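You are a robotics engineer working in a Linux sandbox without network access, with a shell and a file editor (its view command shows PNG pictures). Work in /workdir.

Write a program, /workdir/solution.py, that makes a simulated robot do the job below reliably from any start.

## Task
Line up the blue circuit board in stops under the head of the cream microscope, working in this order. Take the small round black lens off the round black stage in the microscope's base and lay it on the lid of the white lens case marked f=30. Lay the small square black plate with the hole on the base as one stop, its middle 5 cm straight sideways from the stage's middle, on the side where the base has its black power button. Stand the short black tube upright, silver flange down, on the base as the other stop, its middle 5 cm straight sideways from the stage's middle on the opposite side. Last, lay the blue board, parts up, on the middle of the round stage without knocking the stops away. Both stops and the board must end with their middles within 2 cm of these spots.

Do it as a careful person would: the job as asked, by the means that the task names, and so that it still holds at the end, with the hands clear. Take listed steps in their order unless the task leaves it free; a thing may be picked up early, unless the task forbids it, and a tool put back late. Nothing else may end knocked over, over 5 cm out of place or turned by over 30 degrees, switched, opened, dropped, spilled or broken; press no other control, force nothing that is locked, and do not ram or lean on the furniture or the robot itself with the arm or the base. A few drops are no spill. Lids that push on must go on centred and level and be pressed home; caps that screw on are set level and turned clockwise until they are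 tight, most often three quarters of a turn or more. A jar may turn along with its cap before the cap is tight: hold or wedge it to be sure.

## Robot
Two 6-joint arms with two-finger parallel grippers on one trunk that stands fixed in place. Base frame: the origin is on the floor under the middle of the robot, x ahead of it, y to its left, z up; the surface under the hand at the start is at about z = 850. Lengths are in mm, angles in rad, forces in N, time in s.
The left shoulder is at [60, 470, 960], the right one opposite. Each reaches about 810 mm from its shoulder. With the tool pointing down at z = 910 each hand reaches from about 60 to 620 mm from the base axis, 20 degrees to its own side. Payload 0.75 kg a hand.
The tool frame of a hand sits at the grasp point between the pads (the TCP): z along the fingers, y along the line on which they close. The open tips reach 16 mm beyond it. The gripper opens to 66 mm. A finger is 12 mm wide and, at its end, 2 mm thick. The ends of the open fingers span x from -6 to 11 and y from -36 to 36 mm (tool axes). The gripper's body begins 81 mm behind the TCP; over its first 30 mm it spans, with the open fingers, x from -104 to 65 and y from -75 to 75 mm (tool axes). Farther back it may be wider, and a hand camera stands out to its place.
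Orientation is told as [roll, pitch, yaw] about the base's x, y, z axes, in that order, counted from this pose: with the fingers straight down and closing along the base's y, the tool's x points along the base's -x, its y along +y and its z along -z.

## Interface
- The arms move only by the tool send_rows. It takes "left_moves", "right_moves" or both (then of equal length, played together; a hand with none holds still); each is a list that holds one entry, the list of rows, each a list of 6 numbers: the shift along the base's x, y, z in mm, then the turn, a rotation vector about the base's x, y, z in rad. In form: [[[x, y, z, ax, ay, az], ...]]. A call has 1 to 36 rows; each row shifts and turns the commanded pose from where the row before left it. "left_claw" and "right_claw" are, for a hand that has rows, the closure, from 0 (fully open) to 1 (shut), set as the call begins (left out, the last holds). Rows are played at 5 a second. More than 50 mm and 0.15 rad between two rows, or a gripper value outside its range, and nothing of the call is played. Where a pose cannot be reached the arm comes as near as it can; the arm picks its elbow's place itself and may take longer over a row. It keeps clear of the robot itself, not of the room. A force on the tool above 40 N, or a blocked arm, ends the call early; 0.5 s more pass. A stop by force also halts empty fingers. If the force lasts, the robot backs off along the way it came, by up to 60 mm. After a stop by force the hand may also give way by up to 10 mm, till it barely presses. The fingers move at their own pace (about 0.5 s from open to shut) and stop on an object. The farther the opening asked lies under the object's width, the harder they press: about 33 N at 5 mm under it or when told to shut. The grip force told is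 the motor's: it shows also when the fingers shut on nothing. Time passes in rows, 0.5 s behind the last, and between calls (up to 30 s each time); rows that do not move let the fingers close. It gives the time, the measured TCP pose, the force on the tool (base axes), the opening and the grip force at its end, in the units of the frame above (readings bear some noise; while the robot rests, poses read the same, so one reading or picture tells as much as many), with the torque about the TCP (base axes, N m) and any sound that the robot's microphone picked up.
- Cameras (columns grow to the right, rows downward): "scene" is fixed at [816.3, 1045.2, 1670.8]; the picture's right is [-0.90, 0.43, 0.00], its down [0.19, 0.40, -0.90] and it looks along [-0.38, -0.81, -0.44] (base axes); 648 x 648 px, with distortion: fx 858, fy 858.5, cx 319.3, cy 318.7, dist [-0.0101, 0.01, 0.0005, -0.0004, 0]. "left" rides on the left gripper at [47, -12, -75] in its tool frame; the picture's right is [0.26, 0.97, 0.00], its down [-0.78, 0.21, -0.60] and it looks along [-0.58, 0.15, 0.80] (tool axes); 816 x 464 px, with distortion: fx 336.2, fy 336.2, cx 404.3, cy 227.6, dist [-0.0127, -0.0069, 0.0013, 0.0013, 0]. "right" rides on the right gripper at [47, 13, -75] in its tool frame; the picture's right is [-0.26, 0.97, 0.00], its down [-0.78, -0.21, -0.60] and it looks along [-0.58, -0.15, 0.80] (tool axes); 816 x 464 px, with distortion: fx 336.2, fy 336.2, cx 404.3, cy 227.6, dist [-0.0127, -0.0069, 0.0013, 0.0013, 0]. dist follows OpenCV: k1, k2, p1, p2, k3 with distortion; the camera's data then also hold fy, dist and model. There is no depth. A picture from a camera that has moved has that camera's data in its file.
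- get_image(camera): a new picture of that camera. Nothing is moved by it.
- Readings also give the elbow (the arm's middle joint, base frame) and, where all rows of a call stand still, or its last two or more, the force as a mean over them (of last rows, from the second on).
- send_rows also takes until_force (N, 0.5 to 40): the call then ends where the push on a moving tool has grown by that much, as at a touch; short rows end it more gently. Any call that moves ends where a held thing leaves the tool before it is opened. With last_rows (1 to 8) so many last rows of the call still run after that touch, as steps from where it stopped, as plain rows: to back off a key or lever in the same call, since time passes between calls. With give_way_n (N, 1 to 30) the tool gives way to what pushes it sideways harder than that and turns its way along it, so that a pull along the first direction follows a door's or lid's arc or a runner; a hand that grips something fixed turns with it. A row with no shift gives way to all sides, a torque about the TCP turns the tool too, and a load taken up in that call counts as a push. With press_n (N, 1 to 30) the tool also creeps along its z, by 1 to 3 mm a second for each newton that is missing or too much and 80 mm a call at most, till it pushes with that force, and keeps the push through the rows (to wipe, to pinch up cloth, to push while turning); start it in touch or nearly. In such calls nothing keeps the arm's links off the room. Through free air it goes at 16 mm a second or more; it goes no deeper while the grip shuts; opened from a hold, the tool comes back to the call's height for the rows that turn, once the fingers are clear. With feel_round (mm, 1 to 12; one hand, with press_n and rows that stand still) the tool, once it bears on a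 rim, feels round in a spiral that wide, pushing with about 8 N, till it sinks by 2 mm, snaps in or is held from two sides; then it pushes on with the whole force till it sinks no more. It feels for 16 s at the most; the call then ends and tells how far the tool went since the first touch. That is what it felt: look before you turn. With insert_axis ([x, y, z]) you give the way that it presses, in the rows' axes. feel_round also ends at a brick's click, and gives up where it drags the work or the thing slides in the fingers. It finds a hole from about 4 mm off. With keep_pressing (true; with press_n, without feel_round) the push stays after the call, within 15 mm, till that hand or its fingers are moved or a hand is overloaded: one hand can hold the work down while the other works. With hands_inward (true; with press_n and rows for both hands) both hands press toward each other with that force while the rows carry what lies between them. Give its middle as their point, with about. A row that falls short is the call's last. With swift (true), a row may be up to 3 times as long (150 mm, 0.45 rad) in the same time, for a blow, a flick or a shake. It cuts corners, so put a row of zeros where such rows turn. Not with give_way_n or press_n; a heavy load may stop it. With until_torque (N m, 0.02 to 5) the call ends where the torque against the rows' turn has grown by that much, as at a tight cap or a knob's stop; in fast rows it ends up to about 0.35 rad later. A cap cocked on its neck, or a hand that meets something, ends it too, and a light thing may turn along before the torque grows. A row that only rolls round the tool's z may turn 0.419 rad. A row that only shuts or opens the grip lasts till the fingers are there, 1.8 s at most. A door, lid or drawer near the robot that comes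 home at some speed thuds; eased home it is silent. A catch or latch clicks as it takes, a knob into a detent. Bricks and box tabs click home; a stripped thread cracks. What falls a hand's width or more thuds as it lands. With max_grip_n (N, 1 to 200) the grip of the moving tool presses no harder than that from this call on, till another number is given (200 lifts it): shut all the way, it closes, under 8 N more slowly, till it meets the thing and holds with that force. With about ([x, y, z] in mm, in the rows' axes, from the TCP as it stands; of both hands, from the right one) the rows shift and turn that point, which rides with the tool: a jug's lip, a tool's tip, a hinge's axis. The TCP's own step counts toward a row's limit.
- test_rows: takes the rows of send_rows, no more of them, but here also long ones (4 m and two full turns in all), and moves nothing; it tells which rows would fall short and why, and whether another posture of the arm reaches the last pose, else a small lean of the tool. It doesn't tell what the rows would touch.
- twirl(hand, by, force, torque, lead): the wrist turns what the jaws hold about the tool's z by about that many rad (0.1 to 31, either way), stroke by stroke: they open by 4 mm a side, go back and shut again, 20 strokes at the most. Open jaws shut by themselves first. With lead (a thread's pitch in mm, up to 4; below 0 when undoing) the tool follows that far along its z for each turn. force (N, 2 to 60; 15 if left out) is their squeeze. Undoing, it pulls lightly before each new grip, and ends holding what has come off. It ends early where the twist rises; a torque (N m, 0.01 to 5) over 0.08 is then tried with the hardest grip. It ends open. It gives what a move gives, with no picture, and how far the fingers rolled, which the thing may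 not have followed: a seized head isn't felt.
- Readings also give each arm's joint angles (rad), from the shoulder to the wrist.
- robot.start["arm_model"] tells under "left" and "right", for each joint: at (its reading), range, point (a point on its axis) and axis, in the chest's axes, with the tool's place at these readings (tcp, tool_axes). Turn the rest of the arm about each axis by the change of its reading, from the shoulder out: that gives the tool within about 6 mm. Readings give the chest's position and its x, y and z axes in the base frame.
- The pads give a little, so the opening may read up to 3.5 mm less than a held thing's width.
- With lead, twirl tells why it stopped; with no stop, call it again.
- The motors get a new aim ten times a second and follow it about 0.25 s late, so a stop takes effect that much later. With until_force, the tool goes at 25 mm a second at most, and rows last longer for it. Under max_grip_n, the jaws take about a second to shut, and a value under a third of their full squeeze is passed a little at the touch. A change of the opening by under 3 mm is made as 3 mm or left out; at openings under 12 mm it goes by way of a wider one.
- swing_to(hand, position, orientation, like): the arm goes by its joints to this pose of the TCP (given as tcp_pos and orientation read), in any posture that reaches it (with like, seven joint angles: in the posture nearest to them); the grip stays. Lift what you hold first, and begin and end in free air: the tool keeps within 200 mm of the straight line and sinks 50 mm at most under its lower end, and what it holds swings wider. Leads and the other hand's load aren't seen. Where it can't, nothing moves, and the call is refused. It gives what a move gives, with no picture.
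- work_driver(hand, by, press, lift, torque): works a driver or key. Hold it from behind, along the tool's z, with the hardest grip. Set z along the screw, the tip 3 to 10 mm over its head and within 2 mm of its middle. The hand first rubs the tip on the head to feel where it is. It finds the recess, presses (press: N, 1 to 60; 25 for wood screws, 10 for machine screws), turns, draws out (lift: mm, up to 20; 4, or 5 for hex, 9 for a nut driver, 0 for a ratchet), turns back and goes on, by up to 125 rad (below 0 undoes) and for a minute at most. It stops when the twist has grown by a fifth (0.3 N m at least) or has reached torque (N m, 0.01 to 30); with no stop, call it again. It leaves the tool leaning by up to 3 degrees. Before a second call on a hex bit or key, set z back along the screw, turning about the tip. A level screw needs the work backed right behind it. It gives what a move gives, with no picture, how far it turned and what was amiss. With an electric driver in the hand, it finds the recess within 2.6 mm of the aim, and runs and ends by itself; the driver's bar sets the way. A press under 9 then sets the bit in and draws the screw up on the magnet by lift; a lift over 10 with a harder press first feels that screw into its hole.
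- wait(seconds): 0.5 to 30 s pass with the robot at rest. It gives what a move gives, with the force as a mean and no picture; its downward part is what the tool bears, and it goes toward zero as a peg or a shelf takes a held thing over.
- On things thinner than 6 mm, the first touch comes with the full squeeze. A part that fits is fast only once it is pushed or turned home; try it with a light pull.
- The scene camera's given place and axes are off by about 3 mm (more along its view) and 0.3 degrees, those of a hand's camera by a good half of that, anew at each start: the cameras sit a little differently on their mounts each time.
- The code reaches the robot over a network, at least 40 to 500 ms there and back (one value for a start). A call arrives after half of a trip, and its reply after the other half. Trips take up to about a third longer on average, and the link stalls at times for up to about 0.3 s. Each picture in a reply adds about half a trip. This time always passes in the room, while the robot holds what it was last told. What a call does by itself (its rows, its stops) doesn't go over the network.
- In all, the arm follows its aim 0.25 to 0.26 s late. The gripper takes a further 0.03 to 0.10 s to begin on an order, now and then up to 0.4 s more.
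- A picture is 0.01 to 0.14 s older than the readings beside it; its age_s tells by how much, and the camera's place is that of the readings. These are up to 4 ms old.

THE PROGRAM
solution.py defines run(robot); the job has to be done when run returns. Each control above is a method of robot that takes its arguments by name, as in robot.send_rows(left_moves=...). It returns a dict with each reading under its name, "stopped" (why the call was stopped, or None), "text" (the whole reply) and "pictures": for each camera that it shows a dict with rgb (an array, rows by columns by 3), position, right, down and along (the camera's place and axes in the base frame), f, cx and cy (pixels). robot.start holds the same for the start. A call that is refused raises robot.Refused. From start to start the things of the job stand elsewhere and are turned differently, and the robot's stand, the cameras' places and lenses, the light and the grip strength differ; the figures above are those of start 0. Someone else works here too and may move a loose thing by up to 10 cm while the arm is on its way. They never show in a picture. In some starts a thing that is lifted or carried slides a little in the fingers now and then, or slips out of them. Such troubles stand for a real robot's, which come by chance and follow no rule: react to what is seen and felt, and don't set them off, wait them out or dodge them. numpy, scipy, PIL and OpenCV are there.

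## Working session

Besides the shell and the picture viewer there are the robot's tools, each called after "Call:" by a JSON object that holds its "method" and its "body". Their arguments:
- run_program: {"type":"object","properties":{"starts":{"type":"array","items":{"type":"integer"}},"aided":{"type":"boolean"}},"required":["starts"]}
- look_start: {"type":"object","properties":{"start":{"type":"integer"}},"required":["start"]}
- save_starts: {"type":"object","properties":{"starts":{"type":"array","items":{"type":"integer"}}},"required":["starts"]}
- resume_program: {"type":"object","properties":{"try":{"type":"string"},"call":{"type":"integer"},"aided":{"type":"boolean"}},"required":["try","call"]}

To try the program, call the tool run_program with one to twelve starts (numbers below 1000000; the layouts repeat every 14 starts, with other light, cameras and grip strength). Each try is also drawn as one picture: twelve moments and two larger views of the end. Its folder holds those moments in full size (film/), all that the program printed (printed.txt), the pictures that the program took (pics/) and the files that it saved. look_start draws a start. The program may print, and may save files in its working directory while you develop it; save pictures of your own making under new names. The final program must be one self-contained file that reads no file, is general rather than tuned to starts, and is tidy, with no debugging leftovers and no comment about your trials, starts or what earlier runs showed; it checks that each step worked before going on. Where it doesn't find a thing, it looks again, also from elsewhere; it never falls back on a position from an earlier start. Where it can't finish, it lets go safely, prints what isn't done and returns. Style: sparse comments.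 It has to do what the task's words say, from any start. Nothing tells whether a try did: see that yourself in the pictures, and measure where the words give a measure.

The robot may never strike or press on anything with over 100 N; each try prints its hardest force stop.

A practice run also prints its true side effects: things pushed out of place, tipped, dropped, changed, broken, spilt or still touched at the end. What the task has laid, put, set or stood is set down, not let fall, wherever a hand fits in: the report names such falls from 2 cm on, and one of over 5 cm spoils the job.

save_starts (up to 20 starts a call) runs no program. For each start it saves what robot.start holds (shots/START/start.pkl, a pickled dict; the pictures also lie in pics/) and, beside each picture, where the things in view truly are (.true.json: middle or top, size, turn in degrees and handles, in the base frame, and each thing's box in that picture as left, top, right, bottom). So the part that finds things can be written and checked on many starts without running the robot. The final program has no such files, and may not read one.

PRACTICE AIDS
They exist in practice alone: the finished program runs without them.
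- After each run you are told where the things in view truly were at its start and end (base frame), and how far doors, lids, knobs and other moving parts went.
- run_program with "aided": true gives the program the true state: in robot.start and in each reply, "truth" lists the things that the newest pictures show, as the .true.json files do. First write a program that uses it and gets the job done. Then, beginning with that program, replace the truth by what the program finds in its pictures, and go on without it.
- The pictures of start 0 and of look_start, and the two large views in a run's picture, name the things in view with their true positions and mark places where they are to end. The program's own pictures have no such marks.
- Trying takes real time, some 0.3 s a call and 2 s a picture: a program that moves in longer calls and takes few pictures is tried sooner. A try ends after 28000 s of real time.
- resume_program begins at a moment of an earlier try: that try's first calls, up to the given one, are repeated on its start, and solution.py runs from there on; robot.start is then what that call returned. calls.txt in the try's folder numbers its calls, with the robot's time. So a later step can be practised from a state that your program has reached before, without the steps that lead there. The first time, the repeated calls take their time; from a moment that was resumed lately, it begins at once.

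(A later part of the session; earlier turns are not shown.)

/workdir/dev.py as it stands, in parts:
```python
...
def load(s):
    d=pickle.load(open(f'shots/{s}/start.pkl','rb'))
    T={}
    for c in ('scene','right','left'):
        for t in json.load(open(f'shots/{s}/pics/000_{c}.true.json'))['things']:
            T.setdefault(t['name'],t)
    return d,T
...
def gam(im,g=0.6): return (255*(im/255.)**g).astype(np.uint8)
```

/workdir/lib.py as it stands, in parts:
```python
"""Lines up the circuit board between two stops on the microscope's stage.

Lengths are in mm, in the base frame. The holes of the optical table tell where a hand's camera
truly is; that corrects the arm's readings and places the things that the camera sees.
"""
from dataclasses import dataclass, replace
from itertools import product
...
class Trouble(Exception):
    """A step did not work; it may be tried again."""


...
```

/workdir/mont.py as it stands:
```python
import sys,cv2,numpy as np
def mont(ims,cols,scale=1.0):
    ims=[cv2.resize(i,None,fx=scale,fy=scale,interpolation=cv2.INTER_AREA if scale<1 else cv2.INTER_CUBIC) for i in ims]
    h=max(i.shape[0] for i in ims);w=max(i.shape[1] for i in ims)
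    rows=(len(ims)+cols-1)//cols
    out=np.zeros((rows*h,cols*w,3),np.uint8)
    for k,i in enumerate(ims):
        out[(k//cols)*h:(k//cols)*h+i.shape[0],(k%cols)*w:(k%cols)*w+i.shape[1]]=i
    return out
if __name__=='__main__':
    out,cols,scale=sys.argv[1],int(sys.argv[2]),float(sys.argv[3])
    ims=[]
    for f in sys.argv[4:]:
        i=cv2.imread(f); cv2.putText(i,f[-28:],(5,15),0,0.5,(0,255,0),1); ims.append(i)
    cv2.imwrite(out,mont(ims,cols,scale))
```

```bash
cd /workdir && cat k4.py k3.py k2.py tab.py m4.py probe_common.py; python tab.py; cat shots/0/pics/000_scene.true.json | head -c 3000; ls runs/003_start11 runs/003_start11/pics runs/004_start0 | head -80
```

```text
from lib import *
import pickle
np.set_printoptions(precision=2,suppress=True,linewidth=200)
for s in(0,7,12,6):
    D=pickle.load(open(f'runs/004_start{s}/log.pkl','rb'));L=D['log'];side=D['side'];print(s,side)
    G=np.array([weight_torques(side,b['q']) for b in L]);O=np.array([np.degrees(b['q']-b['c']) for b in L]);Q=np.degrees([b['q'] for b in L]);dQ=np.diff(Q,axis=0,prepend=Q[:1])
    for j in range(6):
        k=(abs(dQ[:,j])>0.2)&np.array([b['tag']!='wait' and b['q'][4]>0.6 for b in L]);sg=np.sign(dQ[k,j]);g=G[k,j]
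        X=np.c_[g,-sg,-sg*abs(g),np.ones(k.sum())];c=np.linalg.solve(X.T@X+np.diag([1e-3,1e-3,.3,1e-3]),X.T@O[k,j]);r=O[k,j]-X@c
        X2=X[:,:2];c2=np.linalg.lstsq(X2,O[k,j],rcond=None)[0]
        print('  j',j,'n',k.sum(),'g %.1f..%.1f'%(g.min(),g.max()),c,'rms %.2f'%r.std(),c2,'rms %.2f'%np.sqrt(np.mean((O[k,j]-X2@c2)**2)),'wait creep %.2f'%np.abs(dQ[[b['tag']=='wait' for b in L],j]).mean())
from lib import *
import pickle
np.set_printoptions(precision=2,suppress=True,linewidth=200)
def jac(side,q):
    p,R,_,_=forward(side,q);J=np.zeros((6,6))
    for j in range(6):
        p2,R2,_,_=forward(side,q+np.eye(6)[j]*1e-5);J[:3,j]=(p2-p)/1e-2;J[3:,j]=rotvec(R2@R.T)/1e-5
    return J
for s in(7,12,6):
    D=pickle.load(open(f'runs/004_start{s}/log.pkl','rb'));L=D['log'];side=D['side'];print(s,side)
    for i,b in enumerate(L):
        if b['tag']=='wait' and (s==7 or i%3==2 and i<60):
            p,R,_,_=forward(side,b['q']);pc,Rc,_,_=forward(side,b['c'])
            print(i,'q',b['q'],'dp',p-pc,'dR',np.degrees(rotvec(R@Rc.T)),'off',np.degrees(b['q']-b['c']),'tau',jac(side,b['q']).T@np.r_[b['F'],b['M']])
    T=np.array([jac(side,b['q']).T@np.r_[b['F'],b['M']] for b in L]);O=np.array([np.degrees(b['q']-b['c']) for b in L])
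    k=[i for i in range(1,len(L)) if L[i]['tag']=='small']
    print('Nm/deg',[round(np.polyfit((O[k]-O[np.array(k)-1])[:,j],(T[k]-T[np.array(k)-1])[:,j],1)[0],2) for j in range(6)],[round(np.corrcoef(O[:,j],T[:,j])[0,1],2) for j in range(6)])
from lib import *
import pickle
from dev import mont
np.set_printoptions(precision=2,suppress=True,linewidth=200)
ims=[]
for s in(7,12,6):
    D=pickle.load(open(f'runs/004_start{s}/log.pkl','rb'));L=D['log'];print(s,D['side'])
    for j in range(6):
        im=np.full((240,320,3),255,np.uint8);cv2.line(im,(160,0),(160,240),(200,)*3);cv2.line(im,(0,120),(320,120),(200,)*3)
        for y in(-2,-1,1,2):cv2.line(im,(0,120-y*45),(320,120-y*45),(230,)*3)
        for a,b in zip(L,L[1:]):
            dq=np.degrees(b['q']-a['q'])[j];off=np.degrees(b['q']-b['c'])[j]
            x=np.clip(dq*60,-150,150);cv2.circle(im,(int(160+x),int(120-off*45)),2,{'big':(0,0,255),'wait':(0,160,0),'small':(255,0,0) if b['rest'] else (0,0,0)}[b['tag']],-1)
        cv2.putText(im,f'{s} j{j}',(3,12),0,.4,(0,0,0));ims.append(im)
cv2.imwrite('v/a.png',mont(ims,6))
import json,pickle,sys,glob,numpy as np
for s in map(int,sys.argv[1:]):
    T={}
    for c in ('scene','right','left'):
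        for t in json.load(open(f'shots/{s}/pics/000_{c}.true.json'))['things']:
            T.setdefault(t['name'],t)
    d=pickle.load(open(f'shots/{s}/start.pkl','rb'))
    print('--',s,'L',d['left_tcp_pos'],'R',d['right_tcp_pos'],'scene',d['pictures']['scene']['position'],d['pictures']['scene']['along'],d['pictures']['scene']['f'], d['chest position'])
    for n,t in T.items():
        if 'knob' in n: continue
        print('   ',n,t.get('centre',t.get('top')),t.get('size'),t.get('yaw'),t.get('now',''))
from dev import *
from vis0 import *
from probe_common import Rread
import sys
NOM={'right':(np.array([47.15,12.43,-75.45]),squared_up(np.array([[-0.2561,-0.7759,-0.5766],[0.9667,-0.2056,-0.1527],[0,-0.5965,0.8026]]))),
     'left':(np.array([47.15,-12.43,-75.45]),squared_up(np.array([[0.2561,-0.7759,-0.5766],[0.9667,0.2056,0.1527],[0,-0.5965,0.8026]])))}
def truecam(p,S,scene=False):
    v=View(p);h=v.o[2]-850;a=v.R[:2,2]
    g=fit_grid(v,S[:2]+[-100,0] if scene else v.o[:2]+a/np.linalg.norm(a)*h*0.6,400 if scene else np.clip(h*1.2,130,300))
    dxy=(S[:2]+12.5-g['phase']+12.5)%25-12.5;o=g['o']+np.r_[dxy,0]
    q=dict(p);q.update(position=o,right=g['R'][:,0],down=g['R'][:,1],along=g['R'][:,2]);return q,o,g['R']
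def draw(im,q,R,t):
    box(im,q,[-24,-24,-16],[24,24,16],R@rotation([0,np.radians(25),0]),t+R@[-88,0,-112])
    box(im,q,[-30,-75,-98],[30,75,-72],R,t,(255,255,0))
    box(im,q,[-22,-22,-200],[22,22,-98],R,t,(255,255,0))
    box(im,q,[-8,-8,-17],[8,8,-1],R@NOM[side][1],t+R@NOM[side][0],(255,0,255))
    for sg in(1,-1):
        line(im,q,t+np.array([[9,33*sg,15.6],[-.4,33*sg,14],[-22,37*sg,-45],[28,37*sg,-45]])@R.T,(0,0,255),True)
if __name__=='__main__':
    L=pickle.load(open('runs/003_start11/log.pkl','rb'));S=np.array([500,-50,912.]);side='right'
    ims=[]
    for i in (1,2,4,12,14,7):
        r=L[i];p,_,_=truecam(r['pictures']['scene'],S,True);_,o,Rc=truecam(r['pictures']['right'],S)
        R=Rc@NOM[side][1].T;t=o-R@(NOM[side][0]+[.8,.3,-2.95])
        im,q=virtual(p,t+R@[-30,0,-70],240,640);im=gam(im,0.55);draw(im,q,R,t);ims.append(im)
    cv2.imwrite('v/a.png',mont(ims,3))
import numpy as np, pickle
from scipy.spatial.transform import Rotation as Rot
R0=np.diag([-1.,1,-1])
def Rread(o): return Rot.from_euler('xyz',o).as_matrix()@R0
def Rtool(az,pitch,flip=False):
    R=Rot.from_euler('ZY',[np.radians(az),-np.radians(pitch)]).as_matrix()@R0
    return R@np.diag([-1.,-1,1]) if flip else R
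class H:
    def __init__(s,robot,side):
        s.r=robot;s.side=side;s.p=np.array(robot.start[side+'_tcp_pos']);s.R=Rread(robot.start[side+'_orientation']);s.log=[]
    def go(s,p,R,claw=None,step=30,astep=0.12,rest=2,**kw):
        p=np.array(p,float);d=p-s.p;w=Rot.from_matrix(R@s.R.T).as_rotvec()
        n=int(max(1,np.ceil(np.linalg.norm(d)/step),np.ceil(np.linalg.norm(w)/astep)))
        rows=[list(np.r_[d,w]/n)]*n+[[0]*6]*rest
        while rows:
            a={s.side+'_moves':[rows[:36]]};rows=rows[36:]
            if claw is not None:a[s.side+'_claw']=claw
            o=s.r.send_rows(**a,**kw)
        s.p=p;s.R=R
        e=np.array(o[s.side+'_tcp_pos'])-p;ew=np.degrees(Rot.from_matrix(Rread(o[s.side+'_orientation'])@R.T).as_rotvec())
        print('t',o['time'],'cmd',p.round(1),'err',e.round(1),ew.round(1),'F',o[s.side+'_contact_force'],'q',o[s.side+'_joint angles'],'w',o[s.side+'_grip_width'],o['stopped'],list(o.get('pictures',{})))
        s.o=o;return o
    def snap(s,*cams):
        rec={k:v for k,v in s.o.items() if k!='pictures'};rec['cmd']=(s.p,s.R);rec['pictures']={}
        for c in cams:
            g=s.r.get_image(camera=c);rec['pictures'][c]=g['pictures'][c]
        s.log.append(rec);return g
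    def save(s,n='log.pkl'): pickle.dump(s.log,open(n,'wb'))
{"time_s": 0.0, "things": [{"name": "mounted lens", "centre": [550.0, -300.0, 918.0], "size": [29.0, 29.0, 13.0], "yaw": -180.0, "tilt": 0, "foot_top_z": [912.0, 925.0], "box": [118, 358, 136, 373]}, {"name": "lens case", "centre": [511.0, -108.0, 861.0], "size": [55.0, 55.0, 21.0], "yaw": 86.0, "tilt": 0, "foot_top_z": [850.0, 871.0], "box": [163, 427, 203, 461]}, {"name": "cage plate", "centre": [290.0, -236.0, 854.0], "size": [40.0, 40.0, 9.0], "yaw": -12.0, "tilt": 0, "foot_top_z": [850.0, 859.0], "box": [264, 374, 289, 390]}, {"name": "microscope stage", "top": [550.0, -300.0, 912.0], "size": [100.0, 100.0], "yaw": -90.0}, {"name": "post holder", "centre": [319.0, -307.0, 869.0], "size": [40.0, 31.0, 38.0], "yaw": -65.0, "tilt": 0, "foot_top_z": [850.0, 888.0], "box": [238, 351, 259, 374]}, {"name": "photodiode board", "centre": [371.0, -537.0, 858.0], "size": [70.0, 45.0, 17.0], "yaw": -180.0, "tilt": 0, "foot_top_z": [850.0, 867.0], "box": [167, 316, 205, 334]}, {"name": "microscope head", "centre": [576.0, -300.0, 1120.0], "moves": "slides", "axis": [0.0, 0.0, 1.0], "now": 23.8, "shut_open": [0.0, 24.0], "box": [52, 175, 154, 318]}, {"name": "microscope zoom knob", "centre": [600.0, -252.0, 1110.0], "handles": [[600.0, -251.0, 1110.0]], "moves": "turns", "axis": [0.0, -1.0, 0.0], "pivot": [600.0, -262.0, 1110.0], "now": 0.0, "shut_open": [0.0, 120.0], "box": [80, 270, 102, 292]}, {"name": "stereo microscope power button", "centre": [447.0, -230.0, 878.0], "handles": [[444.0, -230.0, 878.0]], "moves": "slides", "axis": [1.0, 0.0, 0.0], "now": -0.0, "shut_open": [0.0, 2.0]}, {"name": "stereo microscope", "centre": [580.0, -300.0, 1016.0], "size": [190.0, 260.0, 332.0], "yaw": -90.0, "tilt": 0, "foot_top_z":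 [850.0, 1182.0], "box": [23, 232, 200, 439]}, {"name": "microscope focus knob", "centre": [680.0, -337.0, 1000.0], "handles": [[680.0, -339.0, 1000.0]], "moves": "turns", "axis": [0.0, 1.0, 0.0], "pivot": [680.0, -328.0, 1000.0], "now": 297.3, "shut_open": [0.0, 300.0]}, {"name": "fibre holder", "centre": [590.0, -560.0, 858.0], "size": [40.0, 26.0, 16.0], "yaw": 180.0, "tilt": 0, "foot_top_z": [850.0, 866.0], "box": [68, 333, 95, 347]}]}runs/003_start11:
calls.txt
film
film.png
log.pkl
pics
printed.txt
solution.py

runs/003_start11/pics:
000_left.json
000_left.png
000_right.json
000_right.png
000_scene.json
000_scene.png
002_scene.json
002_scene.png
003_right.json
003_right.png
005_scene.json
005_scene.png
006_right.json
006_right.png
008_scene.json
008_scene.png
009_right.json
009_right.png
011_scene.json
011_scene.png
012_right.json
012_right.png
014_scene.json
014_scene.png
015_right.json
015_right.png
017_scene.json
017_scene.png
018_right.json
018_right.png
020_scene.json
020_scene.png
021_right.json
021_right.png
023_scene.json
023_scene.png
024_right.json
024_right.png
027_scene.json
027_scene.png
028_right.json
028_right.png
035_scene.json
035_scene.png
036_right.json
036_right.png
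038_scene.json
038_scene.png
039_right.json
039_right.png
041_scene.json
041_scene.png
042_right.json
042_right.png
044_scene.json
044_scene.png
045_right.json
045_right.png
047_scene.json
047_scene.png
048_right.json
048_right.png
050_scene.json
050_scene.png
051_right.json
051_right.png
053_scene.json
053_scene.png
054_right.json
054_right.png
```

View /workdir/start0/pics/000_scene.png

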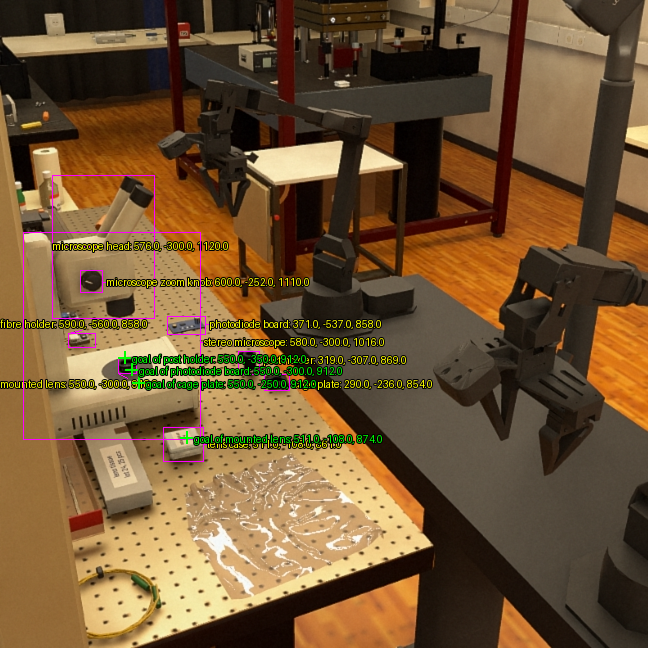

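View /workdir/start0/pics/000_right.png

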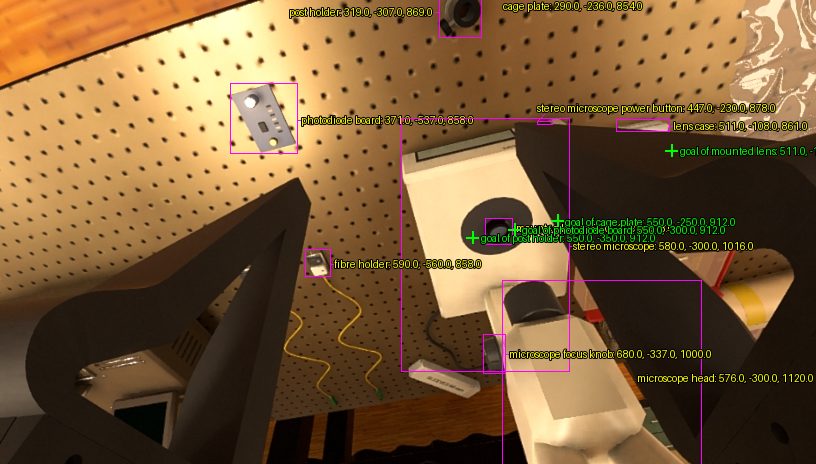

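```bash
cd /workdir && python - <<'E'
from dev import *
for s in range(28):
    d,T=load(s);S=np.array(T['microscope stage']['top'])
    o=f'{s} S{S[:2].astype(int)} '
    for n in('lens case','cage plate','post holder','photodiode board'):
        if n in T: o+=f"{n.split()[-1][:4]} {(np.array(T[n]['centre'])-S)[:2].astype(int)} {T[n]['yaw']:.0f} | "
    print(o,'L',np.round(d['left_tcp_pos']).astype(int),'R',np.round(d['right_tcp_pos']).astype(int),'cam',np.round(np.array(d['pictures']['scene']['position'])-S).astype(int))
E
python mont.py v/a.png 3 0.8 runs/003_start11/pics/0{03,06,12,18,21,24,28,39,45}_right.png
```

```text
0 S[ 550 -300] case [-39 192] 86 | plat [-260   64] -12 | hold [-231   -7] -65 | boar [-179 -237] -180 |  L [ 300  470 1158] R [ 330 -378 1163] cam [ 266 1345  759]
1 S[ 600 -350] case [-206  220] 36 | plat [-151   48] 24 | hold [ -80 -142] -173 | boar [-172 -219] -180 |  L [ 300  470 1158] R [ 285 -390 1179] cam [-785 -388 1136]
2 S[ 500 -550] case [-77 243] 154 | plat [-73 142] 36 | hold [-199 -196] 148 | boar [-222 -272] -180 |  L [ 396  470 1112] R [ 332 -436 1118] cam [-1112  -970  1063]
3 S[ 550 -100] case [-51 166] 71 | plat [-201  195] 147 | hold [-189   17] -58 | boar [-171 -259] 180 |  L [ 287   47 1076] R [ 277 -221 1148] cam [-475 -807  904]
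4 S[550 100] case [-69 234] -132 | plat [-191  -10] -142 | hold [-267   22] 159 | boar [-100 -146] -180 |  L [ 392  308 1078] R [ 289  -26 1076] cam [   2 -543  636]
5 S[ 600 -250] case [-169  213] -30 | plat [-158   81] -86 | hold [-202  -52] 86 | boar [-133 -299] -180 |  L [ 397  470 1121] R [ 296 -369 1125] cam [-175 1006  719]
6 S[ 700 -550] case [-169  116] -107 | plat [-247  178] 110 | hold [-238   26] 113 | boar [-237 -168] -180 |  L [ 396  470 1037] R [ 272 -407 1183] cam [-873 -415 1075]
7 S[550   0] case [-252  231] -90 | plat [-231   14] -173 | hold [-246  -74] 65 | boar [ -54 -172] 180 |  L [ 271  103 1077] R [ 276  -90 1076] cam [ -20 -491  695]
8 S[ 600 -450] case [-262  231] 160 | plat [-229  -20] -82 | hold [-198  -86] -134 | boar [-144 -255] -180 |  L [ 301  470 1146] R [ 308 -467 1149] cam [-174 1267  630]
9 S[550   0] case [-117  187] 56 | plat [-222   71] -78 | hold [-182 -171] 24 | boar [ -81 -169] 180 |  L [ 268  111 1078] R [ 271 -103 1078] cam [-342  668  501]
10 S[600 150] case [-198  197] -7 | plat [-145  -86] 49 | hold [ -52 -134] -64 | boar [ -41 -233] 180 |  L [ 342  241 1078] R [ 288  -30 1075] cam [  177 -1280   892]
11 S[500 -50] case [-226  137] 150 | plat [-177   18] -14 | hold [-245   44] 85 | boar [-184 -143] -180 |  L [ 283   65 1076] R [ 299 -190 1138] cam [-213 -662  486]
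12 S[550 600] case [-201  198] -92 | plat [-128  169] -51 | hold [-199 -124] -164 | boar [-213 -200] -180 |  L [ 299  365 1150] R [ 396 -470 1036] cam [-309  489  759]
13 S[700 350] case [-164  135] 152 | plat [-220   57] 141 | hold [-239 -170] 165 | boar [ -68 -208] -180 |  L [ 261  374 1200] R [ 396 -471 1037] cam [  -86 -1136   658]
14 S[ 550 -300] case [-39 192] 86 | plat [-260   64] -12 | hold [-231   -7] -65 | boar [-179 -237] -180 |  L [ 397  470 1140] R [ 277 -372 1143] cam [ 237 1029 1135]
15 S[ 600 -350] case [-206  220] 36 | plat [-151   48] 24 | hold [ -80 -142] -173 | boar [-172 -219] -180 |  L [ 396  470 1104] R [ 344 -471 1109] cam [ -93 1085  738]
16 S[ 500 -550] case [-77 243] 154 | plat [-73 142] 36 | hold [-199 -196] 148 | boar [-222 -272] -180 |  L [ 397  470 1120] R [ 331 -424 1125] cam [-725 -352  806]
17 S[ 550 -100] case [-51 166] 71 | plat [-201  195] 147 | hold [-189   17] -58 | boar [-171 -259] -180 |  L [ 285   55 1077] R [ 347 -277 1119] cam [-270 -680  559]
18 S[550 100] case [-69 234] -133 | plat [-191  -10] -142 | hold [-267   22] 159 | boar [-100 -146] 180 |  L [ 398  288 1078] R [ 282  -70 1076] cam [ -37 -564  629]
19 S[ 600 -250] case [-169  213] -30 | plat [-158   81] -86 | hold [-202  -52] 86 | boar [-133 -299] 180 |  L [ 395  469 1036] R [ 352 -480 1163] cam [-276  983  742]
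20 S[ 700 -550] case [-169  116] -107 | plat [-247  178] 110 | hold [-238   26] 113 | boar [-237 -168] 180 |  L [ 300  470 1158] R [ 281 -413 1174] cam [-321 -849  830]
21 S[550   0] case [-252  231] -90 | plat [-231   14] -173 | hold [-246  -74] 65 | boar [ -54 -172] 180 |  L [ 277   86 1076] R [ 274  -94 1076] cam [-80 680 571]
22 S[ 600 -450] case [-262  231] 160 | plat [-229  -20] -82 | hold [-199  -87] -134 | boar [-144 -255] 180 |  L [ 396  470 1036] R [ 247 -338 1200] cam [ -670 -1102  1162]
23 S[550   0] case [-117  187] 56 | plat [-222   71] -78 | hold [-182 -171] 24 | boar [ -81 -169] 180 |  L [ 261  127 1078] R [ 265 -118 1078] cam [-378 -895  745]
24 S[600 150] case [-198  197] -7 | plat [-145  -86] 49 | hold [ -52 -134] -64 | boar [ -41 -233] 180 |  L [ 423  357 1077] R [ 286  -50 1100] cam [-157 -952  749]
25 S[500 -50] case [-226  137] 149 | plat [-177   18] -14 | hold [-245   44] 85 | boar [-184 -143] 180 |  L [ 284   59 1076] R [ 261 -126 1077] cam [ 161 -384  655]
26 S[550 600] case [-201  198] -92 | plat [-128  169] -51 | hold [-199 -124] -164 | boar [-213 -200] -180 |  L [ 360  386 1128] R [ 396 -470 1036] cam [-626  717  928]
27 S[700 350] case [-164  135] 152 | plat [-220   57] 141 | hold [-239 -170] 165 | boar [ -68 -208] -180 |  L [ 290  302 1170] R [ 396 -471 1037] cam [-385  380  781]
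```

View /workdir/v/a.png

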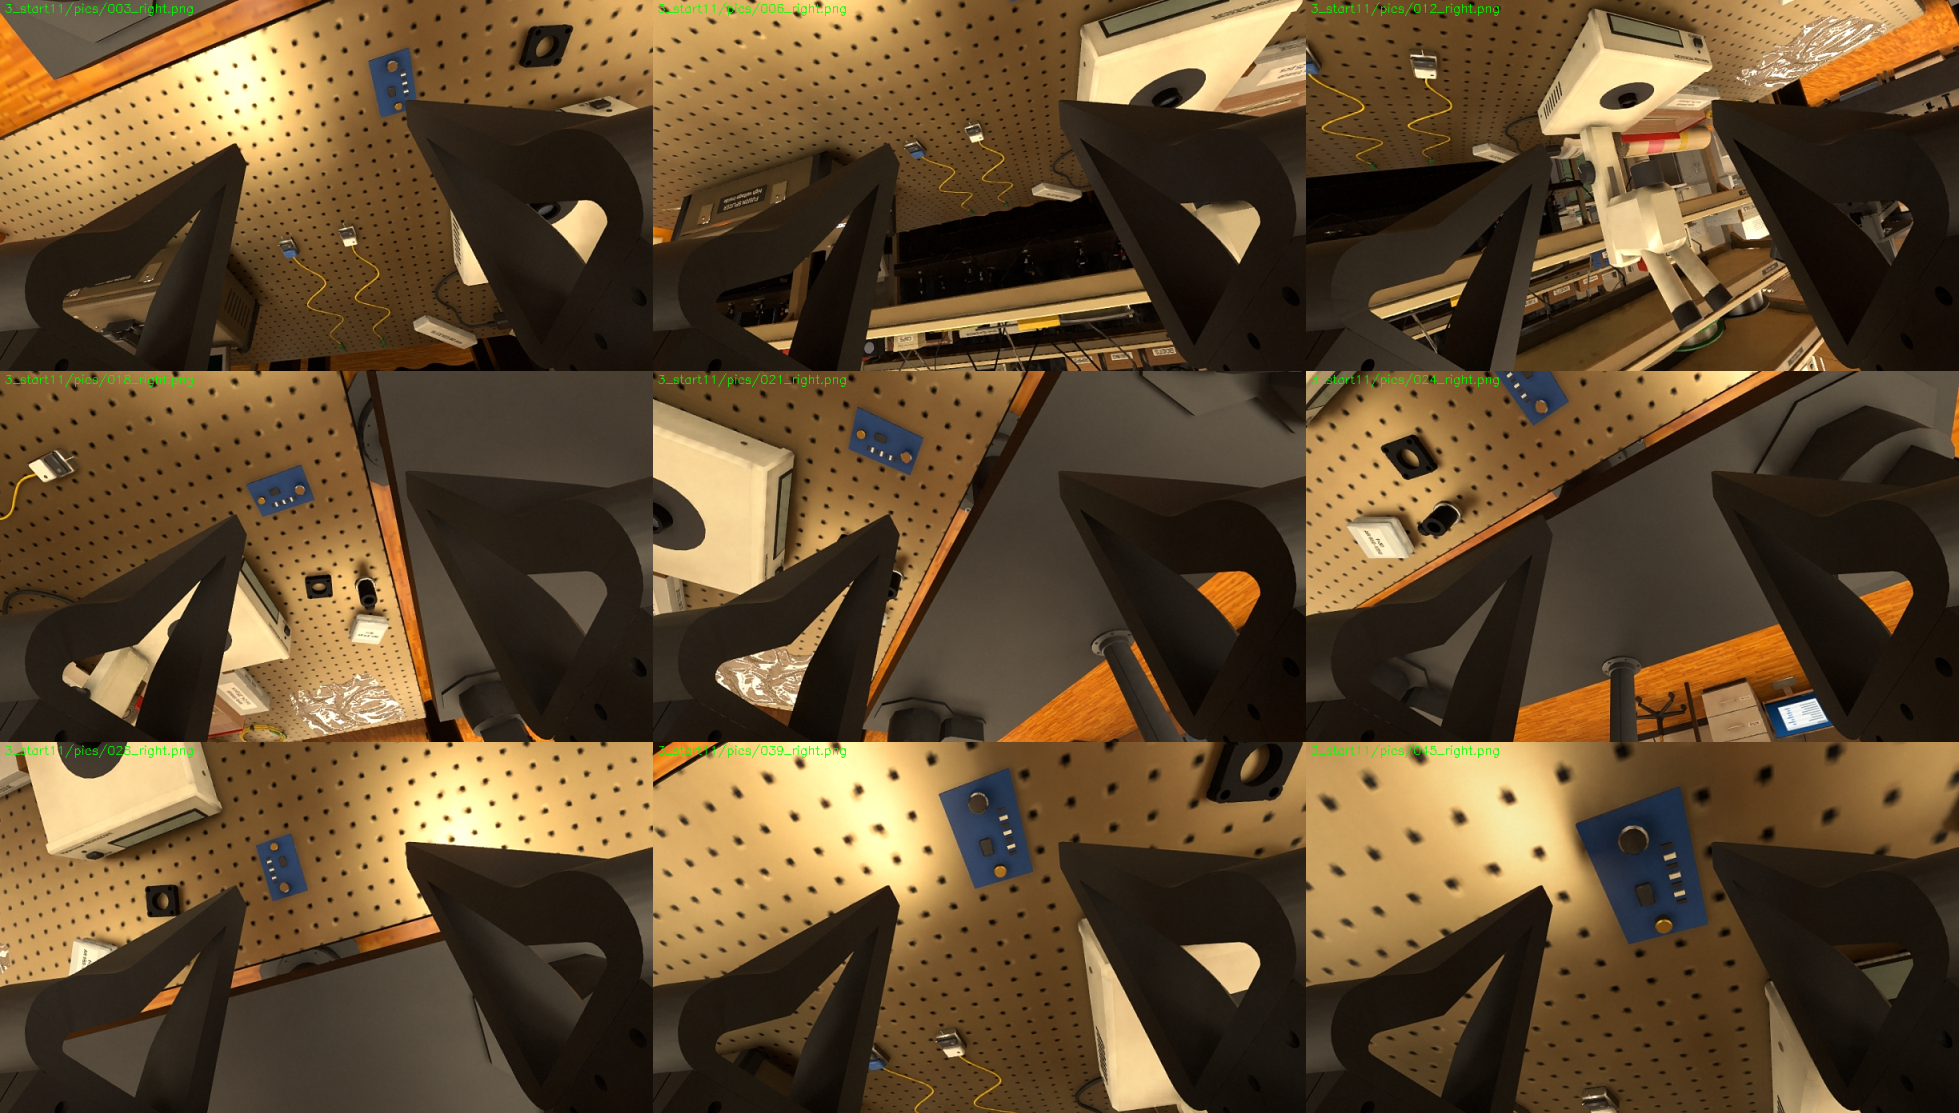

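```bash
cd /workdir && mkdir -p old && cp -r src lib.py solution.py old/ && rm src/* && cat > src/a_base.py <<'E'
"""Lines up the circuit board between two stops on the microscope's stage.

Lengths are in mm. The working frame has the base's axes and its origin in the middle of the stage.
The holes of the optical table tell where a hand's camera truly is: that corrects the arm's
readings and places the things, whose outlines are fitted to the pictures.
"""
from dataclasses import dataclass, replace
from itertools import product

import cv2
import numpy as np
from scipy.ndimage import gaussian_filter1d
from scipy.optimize import least_squares
from scipy.spatial import cKDTree
from scipy.spatial.transform import Rotation

TABLE = -62.0
STAGE_HEIGHT = 850.0 - TABLE
STAGE_RADIUS = 44.0
HOLE_PITCH = 25.0
OPEN = 66.0
UP = np.array([0.0, 0.0, 1.0])


class Trouble(Exception):
    """A step did not work; it may be tried again."""


# ---------------------------------------------------------------- geometry

def rotation(vector):
    return cv2.Rodrigues(np.asarray(vector, float))[0]


def rotvec(R):
    return Rotation.from_matrix(R).as_rotvec()


def about(axis, angle):
    angle = np.asarray(angle, float)
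    i, j = (axis + 1) % 3, (axis + 2) % 3
    R = np.zeros(angle.shape + (3, 3))
    R[..., axis, axis] = 1
    R[..., i, i] = R[..., j, j] = np.cos(angle)
    R[..., j, i] = np.sin(angle)
    R[..., i, j] = -np.sin(angle)
    return R


def back(R):
    return np.swapaxes(R, -1, -2)


def squared_up(R):
    u, _, vt = np.linalg.svd(R)
    return u @ vt


def norm(vectors):
    return np.sqrt(np.sum(np.square(vectors), -1))


def wrap(value, period=2 * np.pi):
    return (value + period / 2) % period - period / 2


def heading(angle):
    return about(2, angle)[..., 0]


def lattice(*axes):
    return np.array(list(product(*axes)), float)


class Solid:
    """A box whose edges along one axis are rounded; with the full radius, a cylinder."""

    def __init__(self, lo, hi, radius=0.0, axis=2):
        self.middle, self.half = np.add(hi, lo) / 2, np.subtract(hi, lo) / 2
        self.radius, self.axis = radius, axis
        a = np.radians(np.arange(0, 91, 18)) if radius else np.zeros(1)
        half = np.roll(self.half, 2 - axis)
        corner = np.c_[half[:2] + radius * (np.c_[np.cos(a), np.sin(a)] - 1), np.full(len(a), half[2])]
        points = (lattice(*[(1, -1)] * 3)[:, None] * corner).reshape(-1, 3)
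        self.points = np.unique(np.roll(points, axis - 2, 1).round(3), axis=0) + self.middle

    def gap(self, points):
        u, v, w = (np.abs(points[..., k % 3] - self.middle[k % 3]) - self.half[k % 3]
                   for k in range(self.axis + 1, self.axis + 4))
        return corner_gap(corner_gap(u + self.radius, v + self.radius) - self.radius, w)


def corner_gap(a, b):
    return np.sqrt(np.maximum(a, 0) ** 2 + np.maximum(b, 0) ** 2) + np.minimum(np.maximum(a, b), 0)


def post(radius, bottom, top, x=0.0, y=0.0):
    return Solid((x - radius, y - radius, bottom), (x + radius, y + radius, top), radius)


def gap_to(solids, points):
    return np.min([solid.gap(points) for solid in solids], 0)


E
cat > src/b_kin.py <<'E'
# ---------------------------------------------------------------- arm and hand

UPPER_ARM, ELBOW_BEND, FOREARM, HAND = 305.94, 0.1974, 300.0, 199.7
LOWEST = np.array([-3.054, -1.815, 0.035, -3.054, 0.0, -3.054])
HIGHEST = np.array([3.054, 1.222, 3.107, 3.054, 2.199, 3.054])
PARKED = np.array([0.0, -0.45, 1.7, 0.0, 1.85, 0.0])
SIDE = {"left": 1.0, "right": -1.0}
SHOULDER = {side: np.array([60.0, 470.0 * s, 960.0]) for side, s in SIDE.items()}
TIPS = np.array([[9.06, 0.0, 15.58], [-0.44, 0.0, 13.89]])


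def forward(shoulder, q):
    """TCP, tool axes, wrist and elbow at the joint angles q (any leading shape)."""
    waist = about(2, q[..., 0])
    elbow = shoulder + UPPER_ARM * (waist @ about(1, q[..., 1] + ELBOW_BEND))[..., 2]
    forearm = waist @ about(1, q[..., 1] + q[..., 2])
    wrist = elbow + FOREARM * forearm[..., 2]
    R = forearm @ about(2, q[..., 3]) @ about(1, q[..., 4]) @ about(2, q[..., 5])
    return wrist + HAND * R[..., 2], R, wrist, elbow


def inverse(shoulder, p, R):
    """Joint angles with the elbow up and the wrist bent one way; NaN where out of reach."""
    w = p - HAND * R[..., 2] - shoulder
    cos = ((w * w).sum(-1) - UPPER_ARM ** 2 - FOREARM ** 2) / (2 * UPPER_ARM * FOREARM)
    bend = np.arccos(np.where(np.abs(cos) <= 1, cos, np.nan))
    waist = np.arctan2(w[..., 1], w[..., 0])
    lift = (np.arctan2(norm(w[..., :2]), w[..., 2])
            - np.arctan2(FOREARM * np.sin(bend), UPPER_ARM + FOREARM * np.cos(bend)))
    M = back(about(2, waist) @ about(1, lift + bend)) @ R
    return np.stack([waist, lift - ELBOW_BEND, bend + ELBOW_BEND, np.arctan2(M[..., 1, 2], M[..., 0, 2]),
                     np.arccos(np.clip(M[..., 2, 2], -1, 1)), np.arctan2(M[..., 2, 1], -M[..., 2, 0])], -1)


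def joint_room(q):
    """How far the joints are from their stops, a straight elbow and a straight wrist."""
    room = np.minimum(q - LOWEST - [0, 0, 0.42, 0, 0.12, 0], HIGHEST - q).min(-1)
    return np.nan_to_num(room, nan=-1.0)


def weight_torques(q):
    """Rough torque (N m) of the arm's own weight on each joint."""
    p, R, wrist, elbow = forward(np.zeros(3), q)
    forearm = about(2, q[..., 0]) @ about(1, q[..., 1] + q[..., 2])
    masses = [(0.8, 0.8 * elbow), (0.8, 0.4 * elbow + 0.6 * wrist), (0.85, p + R @ [-15, 0, -105])]
    joints = [(UP, 0, 0), (forearm[..., 1], 0, 0), (forearm[..., 1], elbow, 1), (forearm[..., 2], wrist, 2),
              ((forearm @ about(2, q[..., 3]))[..., 1], wrist, 2), (R[..., 2], wrist, 2)]
    return np.stack([sum(-0.00981 * m * np.cross(axis, at - point)[..., 2] for m, at in masses[first:])
                     for axis, point, first in joints], -1)


def attitude(azimuth, tilt):
    """Tool axes: the camera on the side of the azimuth, the fingers leaning that way by tilt."""
    return about(2, azimuth) @ about(1, -np.asarray(tilt)) @ np.diag([1.0, -1.0, -1.0])


def camera_mount(side):
    s = SIDE[side]
    axes = [[0.2561 * s, -0.7759, -0.5766], [0.9667, 0.2056 * s, 0.1527 * s], [0.0, -0.5965, 0.8026]]
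    return np.array([47.15, -12.43 * s, -75.45]), squared_up(np.array(axes))


def finger_points(width):
    """Points on the two fingers, in tool axes."""
    sections = [(15.6, 9, 9, 0, 2), (14, -0.4, -0.4, 0, 2), (2, -5, 13, 0, 8), (-12, -10, 18, 1, 14),
                (-28, -17, 24, 2, 21), (-48, -27, 33, 5, 28)]
    one = np.vstack([lattice({x0, x1}, (y0, y1), [z]) for z, x0, x1, y0, y1 in sections]) + [0, width / 2, 0]
    return one, one * [1, -1, 1]


def hand_balls(side, width):
    """Balls (x, y, z, radius; tool axes) that outline the fingers, then the gripper and what is mounted on it."""
    place, axes = camera_mount(side)
    camera = lattice((-8, 8), (-8, 8), (-17, -1)) @ axes.T + place
    block = lattice(np.linspace(-23, 23, 4), np.linspace(-23.5, 23.5, 4), (-14, 14)) @ about(1, 0.436).T
    rail = lattice((-30, 30), np.linspace(-75, 75, 9), (-72, -98))
    rail[np.abs(rail[:, 1]) > 60, 0] *= 0.72
    sharp = np.vstack([*finger_points(width), camera, block + [-87.5, 0, -113.5], rail])
    return np.vstack([np.c_[sharp, np.zeros(len(sharp))],
                      [[-48, 0, -110, 18], [0, 0, -120, 34], [0, 0, -155, 40], [0, 0, -195, 44]]])


FINGER_BALLS = 2 * len(finger_points(OPEN)[0])


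E
cat > src/c_room.py <<'E'
# ---------------------------------------------------------------- the bench and the things

BASE = Solid((-102, -95, -80), (160, 95, 0))
FLOOR = [BASE, Solid((-2000, -2000, -500), (2000, 2000, TABLE))]
UPPER_WORKS = [post(23, 113, 170), Solid((-27, -37, 157), (100, 37, 253)), Solid((30, -52, 175), (70, 52, 220)),
               Solid((102, -48, 0), (155, 48, 272)), Solid((-40, -47, 240), (30, 47, 295)),
               Solid((-75, -52, 275), (-10, 52, 355))]
GEAR = [Solid((-108, -85, -50), (-100, 85, -18)), Solid((36, 100, -80), (125, 320, -32)),
        Solid((120, 100, -80), (400, 420, 10)), Solid((10, -400, -80), (70, -240, -44)),
        Solid((-35, -850, -80), (300, -495, 150)), Solid((190, -2000, 60), (600, 2000, 900))]
BENCH = Solid((-290, -900, -80), (130, 480, 80))


@dataclass(frozen=True, eq=False)
class Kind:
    name: str
    colour: str
    solids: tuple
    period: float
    grip_x: float = 0.0
    grip_width: float = 0.0
    tip_gap: float = 0.0
    opening: float = OPEN
    hole: float = 0.0

    @property
    def height(self):
        return max(solid.points[:, 2].max() for solid in self.solids)


LENS = Kind("lens", "black", (post(14.5, 0, 13),), 0, grip_width=29, tip_gap=3, opening=52)
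CASE = Kind("lens case", "white", (Solid((-27.5, -27.5, 0), (27.5, 27.5, 21), 4),), np.pi / 2)
PLATE = Kind("plate", "black", (Solid((-20, -20, 0), (20, 20, 9), 4),), np.pi / 2,
             grip_width=40, tip_gap=2, opening=60, hole=11.5)
TUBE = Kind("tube", "black", (post(12.5, 6, 38), Solid((18, -7, 21), (24.5, 7, 35), 7, axis=0), post(15.5, 0, 6)),
            2 * np.pi, grip_width=25, tip_gap=14, opening=52)
BOARD = Kind("board", "blue", (Solid((-35, -22.5, 0), (35, 22.5, 2)), post(6, 2, 14, x=22), post(4.5, 2, 8, x=-24)),
             2 * np.pi, grip_x=22, grip_width=12, tip_gap=5, opening=34)
STAGE = Kind("stage", "black", (post(STAGE_RADIUS, 0, 0),), 0)


@dataclass(frozen=True, eq=False)
class Thing:
    """A thing where it is: the middle of its foot, its heading, and how far it is pitched over."""
    kind: Kind
    place: np.ndarray
    yaw: float = 0.0
    pitch: float = 0.0

    @property
    def axes(self):
        return about(2, self.yaw) @ about(1, self.pitch)

    def world(self, points):
        return np.asarray(points) @ self.axes.T + self.place

    def points(self):
        return self.world(np.vstack([solid.points for solid in self.kind.solids]))

    def gap(self, points):
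        return gap_to(self.kind.solids, (points - self.place) @ self.axes)


E
cat > src/d_view.py <<'E'
# ---------------------------------------------------------------- pictures

def sample(image, uv, outside=cv2.BORDER_REPLICATE):
    uv = np.asarray(uv, np.float32)
    flat = cv2.remap(image, uv.reshape(-1, uv.shape[-2], 2), None, cv2.INTER_LINEAR, borderMode=outside)
    return flat.reshape(uv.shape[:-1] + image.shape[2:])


class View:
    """A picture with its camera, and a mask of the pixels that nothing known hides."""

    def __init__(self, picture):
        self.rgb = np.asarray(picture["rgb"], np.float32)
        self.shade = np.log(self.rgb.mean(2) + 8)
        self.place = np.array(picture["position"], float) - STAGE_HEIGHT * UP
        self.axes = squared_up(np.array([picture[k] for k in ("right", "down", "along")], float).T)
        self.focus = np.array([picture["f"], picture.get("fy", picture["f"])], float)
        self.centre = np.array([picture["cx"], picture["cy"]], float)
        self.distortion = np.array(picture.get("dist", np.zeros(5)), float)
        self.free = np.ones(self.shade.shape, np.float32)

    def pixels(self, local):
        z = np.maximum(local[..., 2], 1e-3)
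        x, y = local[..., 0] / z, local[..., 1] / z
        k1, k2, p1, p2, k3 = self.distortion
        r = np.minimum(x * x + y * y, 2.5)
        g = 1 + r * (k1 + r * (k2 + r * k3))
        a, b = np.clip(x, -1.6, 1.6), np.clip(y, -1.6, 1.6)
        u = x * g + 2 * p1 * a * b + p2 * (r + 2 * a * a)
        v = y * g + p1 * (r + 2 * b * b) + 2 * p2 * a * b
        return np.clip(np.stack([u, v], -1) * self.focus + self.centre, -2e4, 2e4)

    def project(self, points):
        return self.pixels((points - self.place) @ self.axes)

    def hide(self, mask, local, margin):
        """Clears from the mask the convex body with these corners (camera axes)."""
        front, behind = local[local[:, 2] > 8], local[local[:, 2] <= 8]
        if len(front):
            cut = (front[:, None, 2:] - 8) / (front[:, None, 2:] - behind[:, 2:])
            crossings = (front[:, None] + cut * (behind - front[:, None])).reshape(-1, 3)
            hull = cv2.convexHull(self.pixels(np.vstack([front, crossings])).round().astype(np.int32))
            cv2.fillConvexPoly(mask, hull, 0)
            cv2.polylines(mask, [hull], True, 0, 2 * margin + 1)

    def hide_fingers(self, mount, width):
        place, axes = mount
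        for finger in finger_points(width):
            self.hide(self.free, (finger - place) @ axes, 5)
        for s in (1, -1):
            carriage = lattice((-30, 21), s * (width / 2 + np.array([6, 29])), (-38, -70))
            self.hide(self.free, (carriage - place) @ axes, 5)

    def shows(self, uv, mask=None):
        return sample(self.free if mask is None else mask, uv, cv2.BORDER_CONSTANT) > 0.9

    def plan(self, xs, ys, z):
        """The pixels of a level plane's points."""
        X, Y = np.meshgrid(xs, ys, indexing="ij")
        return self.project(np.stack([X, Y, np.full(X.shape, z)], -1))


def peaks(image, size, least):
    i, j = np.nonzero((image == cv2.dilate(image, np.ones((size, size), np.uint8))) & (image > least))
    order = np.argsort(-image[i, j])
    return i[order], j[order]


def spot_stage(view, xs, ys):
    """Places with a dark disc of the stage's size on a light ground, as (score, place), the best first."""
    step, pad = xs[1] - xs[0], int(75 / (xs[1] - xs[0]))
    uv = view.plan(*(a[0] + step * np.arange(-pad, len(a) + pad) for a in (xs, ys)), 0.0)
    flat, seen = cv2.GaussianBlur(sample(view.shade, uv), (0, 0), 0.8), view.shows(uv)
    light, dark = np.where(seen, flat, 0), np.where(seen, flat, 9)

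    def at(image, radius, angle):
        i, j = (pad + radius / step * heading(angle)[:2]).round().astype(int)
        return image[i:i + len(xs), j:j + len(ys)]

    score = np.zeros((len(xs), len(ys)), np.float32)
    for a in np.arange(32) * np.pi / 16:
        near, far = at(light, 50, a), at(light, 72, a)
        rim, inner = at(dark, 38, a), at(dark, 27, a)
        contrast = np.minimum(near, far) - np.maximum(rim, inner) - np.abs(near - far) - 0.5 * np.abs(rim - inner)
        score += np.clip(contrast / 0.6, 0, 1) / 32
    return [(score[i, j], np.array([xs[i], ys[j], 0.0])) for i, j in zip(*peaks(score, 21, 0.2))]


E
cat > mk.sh <<'E'
#!/bin/sh
cd /workdir && cat src/*.py > lib.py
E
chmod +x mk.sh; ./mk.sh
cat > t1.py <<'E'
from lib import *
from dev import load
import time,sys
for s in range(int(sys.argv[1]),int(sys.argv[2])):
    d,T=load(s);S=np.array(T['microscope stage']['top'])-[0,0,912];o=f'{s}'
    for c,p in d['pictures'].items():
        v=View(p)
        if c!='scene': v.hide_fingers(camera_mount(c),66)
        r=spot_stage(v,np.arange(380,860,3.),np.arange(-850,850,3.))
        good=[(round(float(a),2),int(norm(b-S))) for a,b in r if norm(b-S)<45];bad=[round(float(a),2) for a,b in r if norm(b-S)>=45]
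        o+=f' | {c[0]} {good[:1]} {bad[:1]}'
    print(o)
E
time python t1.py 0 40
python - <<'E'
from lib import *
from dev import *
d,T=load(3);ims=[]
for c in('left','right'):
    v=View(d['pictures'][c]);v.hide_fingers(camera_mount(c),66);im=gam(d['pictures'][c]['rgb'][...,::-1]).copy();im[v.free==0,2]=160;ims.append(im)
cv2.imwrite('v/a.png',mont(ims,2))
E
```

```text
0 | s [(0.84, 10)] [0.44] | r [(0.73, 23)] [0.41] | l [] []
1 | s [(0.91, 8)] [0.38] | r [(1.0, 10)] [0.29] | l [] [0.28]
2 | s [(0.98, 21)] [0.36] | r [(0.69, 4)] [0.44] | l [] []
3 | s [(0.99, 5)] [0.49] | r [(0.56, 9)] [0.36] | l [] [0.33]
4 | s [(0.99, 2)] [0.43] | r [(0.43, 13)] [0.37] | l [] [0.33]
5 | s [(0.86, 11)] [0.38] | r [(0.52, 31)] [0.37] | l [] []
6 | s [(1.0, 9)] [0.34] | r [(0.79, 37)] [0.31] | l [] []
7 | s [(0.93, 8)] [0.45] | r [(0.69, 28)] [0.36] | l [(0.54, 8)] [0.43]
8 | s [(0.97, 8)] [0.35] | r [(0.91, 30)] [0.3] | l [] []
9 | s [(0.9, 7)] [0.33] | r [(0.52, 14)] [0.35] | l [(0.43, 30)] [0.38]
10 | s [(0.91, 8)] [0.4] | r [] [0.4] | l [(0.45, 30)] [0.37]
11 | s [(0.87, 3)] [0.46] | r [] [0.2] | l [(0.49, 16)] [0.39]
12 | s [(0.97, 2)] [0.41] | r [] [0.27] | l [(0.5, 18)] [0.35]
13 | s [(0.9, 3)] [0.43] | r [] [0.27] | l [(0.94, 20)] [0.3]
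14 | s [(0.93, 13)] [0.42] | r [(0.88, 25)] [0.31] | l [] []
15 | s [(0.85, 8)] [0.37] | r [(0.41, 4)] [0.38] | l [] [0.26]
16 | s [(1.0, 6)] [0.35] | r [(0.69, 6)] [0.39] | l [] []
17 | s [(0.91, 9)] [0.39] | r [] [] | l [] [0.33]
18 | s [(0.99, 5)] [0.4] | r [] [0.32] | l [] [0.31]
19 | s [(0.9, 9)] [0.4] | r [] [] | l [] []
20 | s [(0.98, 1)] [0.27] | r [(0.74, 33)] [0.35] | l [] []
21 | s [(0.88, 7)] [0.4] | r [(0.6, 29)] [0.39] | l [(0.6, 6)] [0.43]
22 | s [(0.98, 5)] [0.32] | r [(0.9, 28)] [0.4] | l [] []
23 | s [(0.93, 4)] [0.4] | r [(0.48, 14)] [0.34] | l [(0.36, 33)] [0.33]
24 | s [(0.92, 16)] [0.4] | r [] [0.41] | l [] [0.29]
25 | s [(0.91, 2)] [0.23] | r [(0.54, 19)] [0.39] | l [(0.49, 13)] [0.41]
26 | s [(1.0, 2)] [0.41] | r [] [0.26] | l [(0.31, 16)] [0.35]
27 | s [(0.91, 4)] [0.39] | r [] [0.26] | l [(0.98, 14)] [0.27]
28 | s [(0.88, 4)] [0.34] | r [(1.0, 22)] [0.32] | l [] []
29 | s [(1.0, 7)] [0.41] | r [(1.0, 13)] [0.36] | l [] [0.25]
30 | s [(0.91, 4)] [0.36] | r [] [0.38] | l [] []
31 | s [(0.74, 7)] [0.5] | r [] [0.4] | l [] [0.4]
32 | s [(0.9, 4)] [0.38] | r [(0.43, 8)] [0.35] | l [(0.68, 23)] [0.43]
33 | s [(0.91, 8)] [0.36] | r [(0.67, 39)] [0.32] | l [] []
34 | s [(1.0, 3)] [0.32] | r [(0.82, 31)] [0.33] | l [] [0.25]
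35 | s [(0.91, 4)] [0.45] | r [(0.6, 25)] [0.38] | l [(0.57, 6)] [0.39]
36 | s [(0.81, 20)] [0.46] | r [(0.86, 28)] [0.42] | l [] []
37 | s [(0.9, 2)] [0.44] | r [(0.47, 17)] [0.35] | l [(0.48, 24)] [0.34]
38 | s [(0.86, 9)] [0.38] | r [] [0.41] | l [(0.48, 31)] [0.53]
39 | s [(0.91, 7)] [] | r [(0.54, 22)] [0.37] | l [(0.5, 15)] [0.4]
real	0m4.658s
user	0m3.550s
sys	0m0.805s
```

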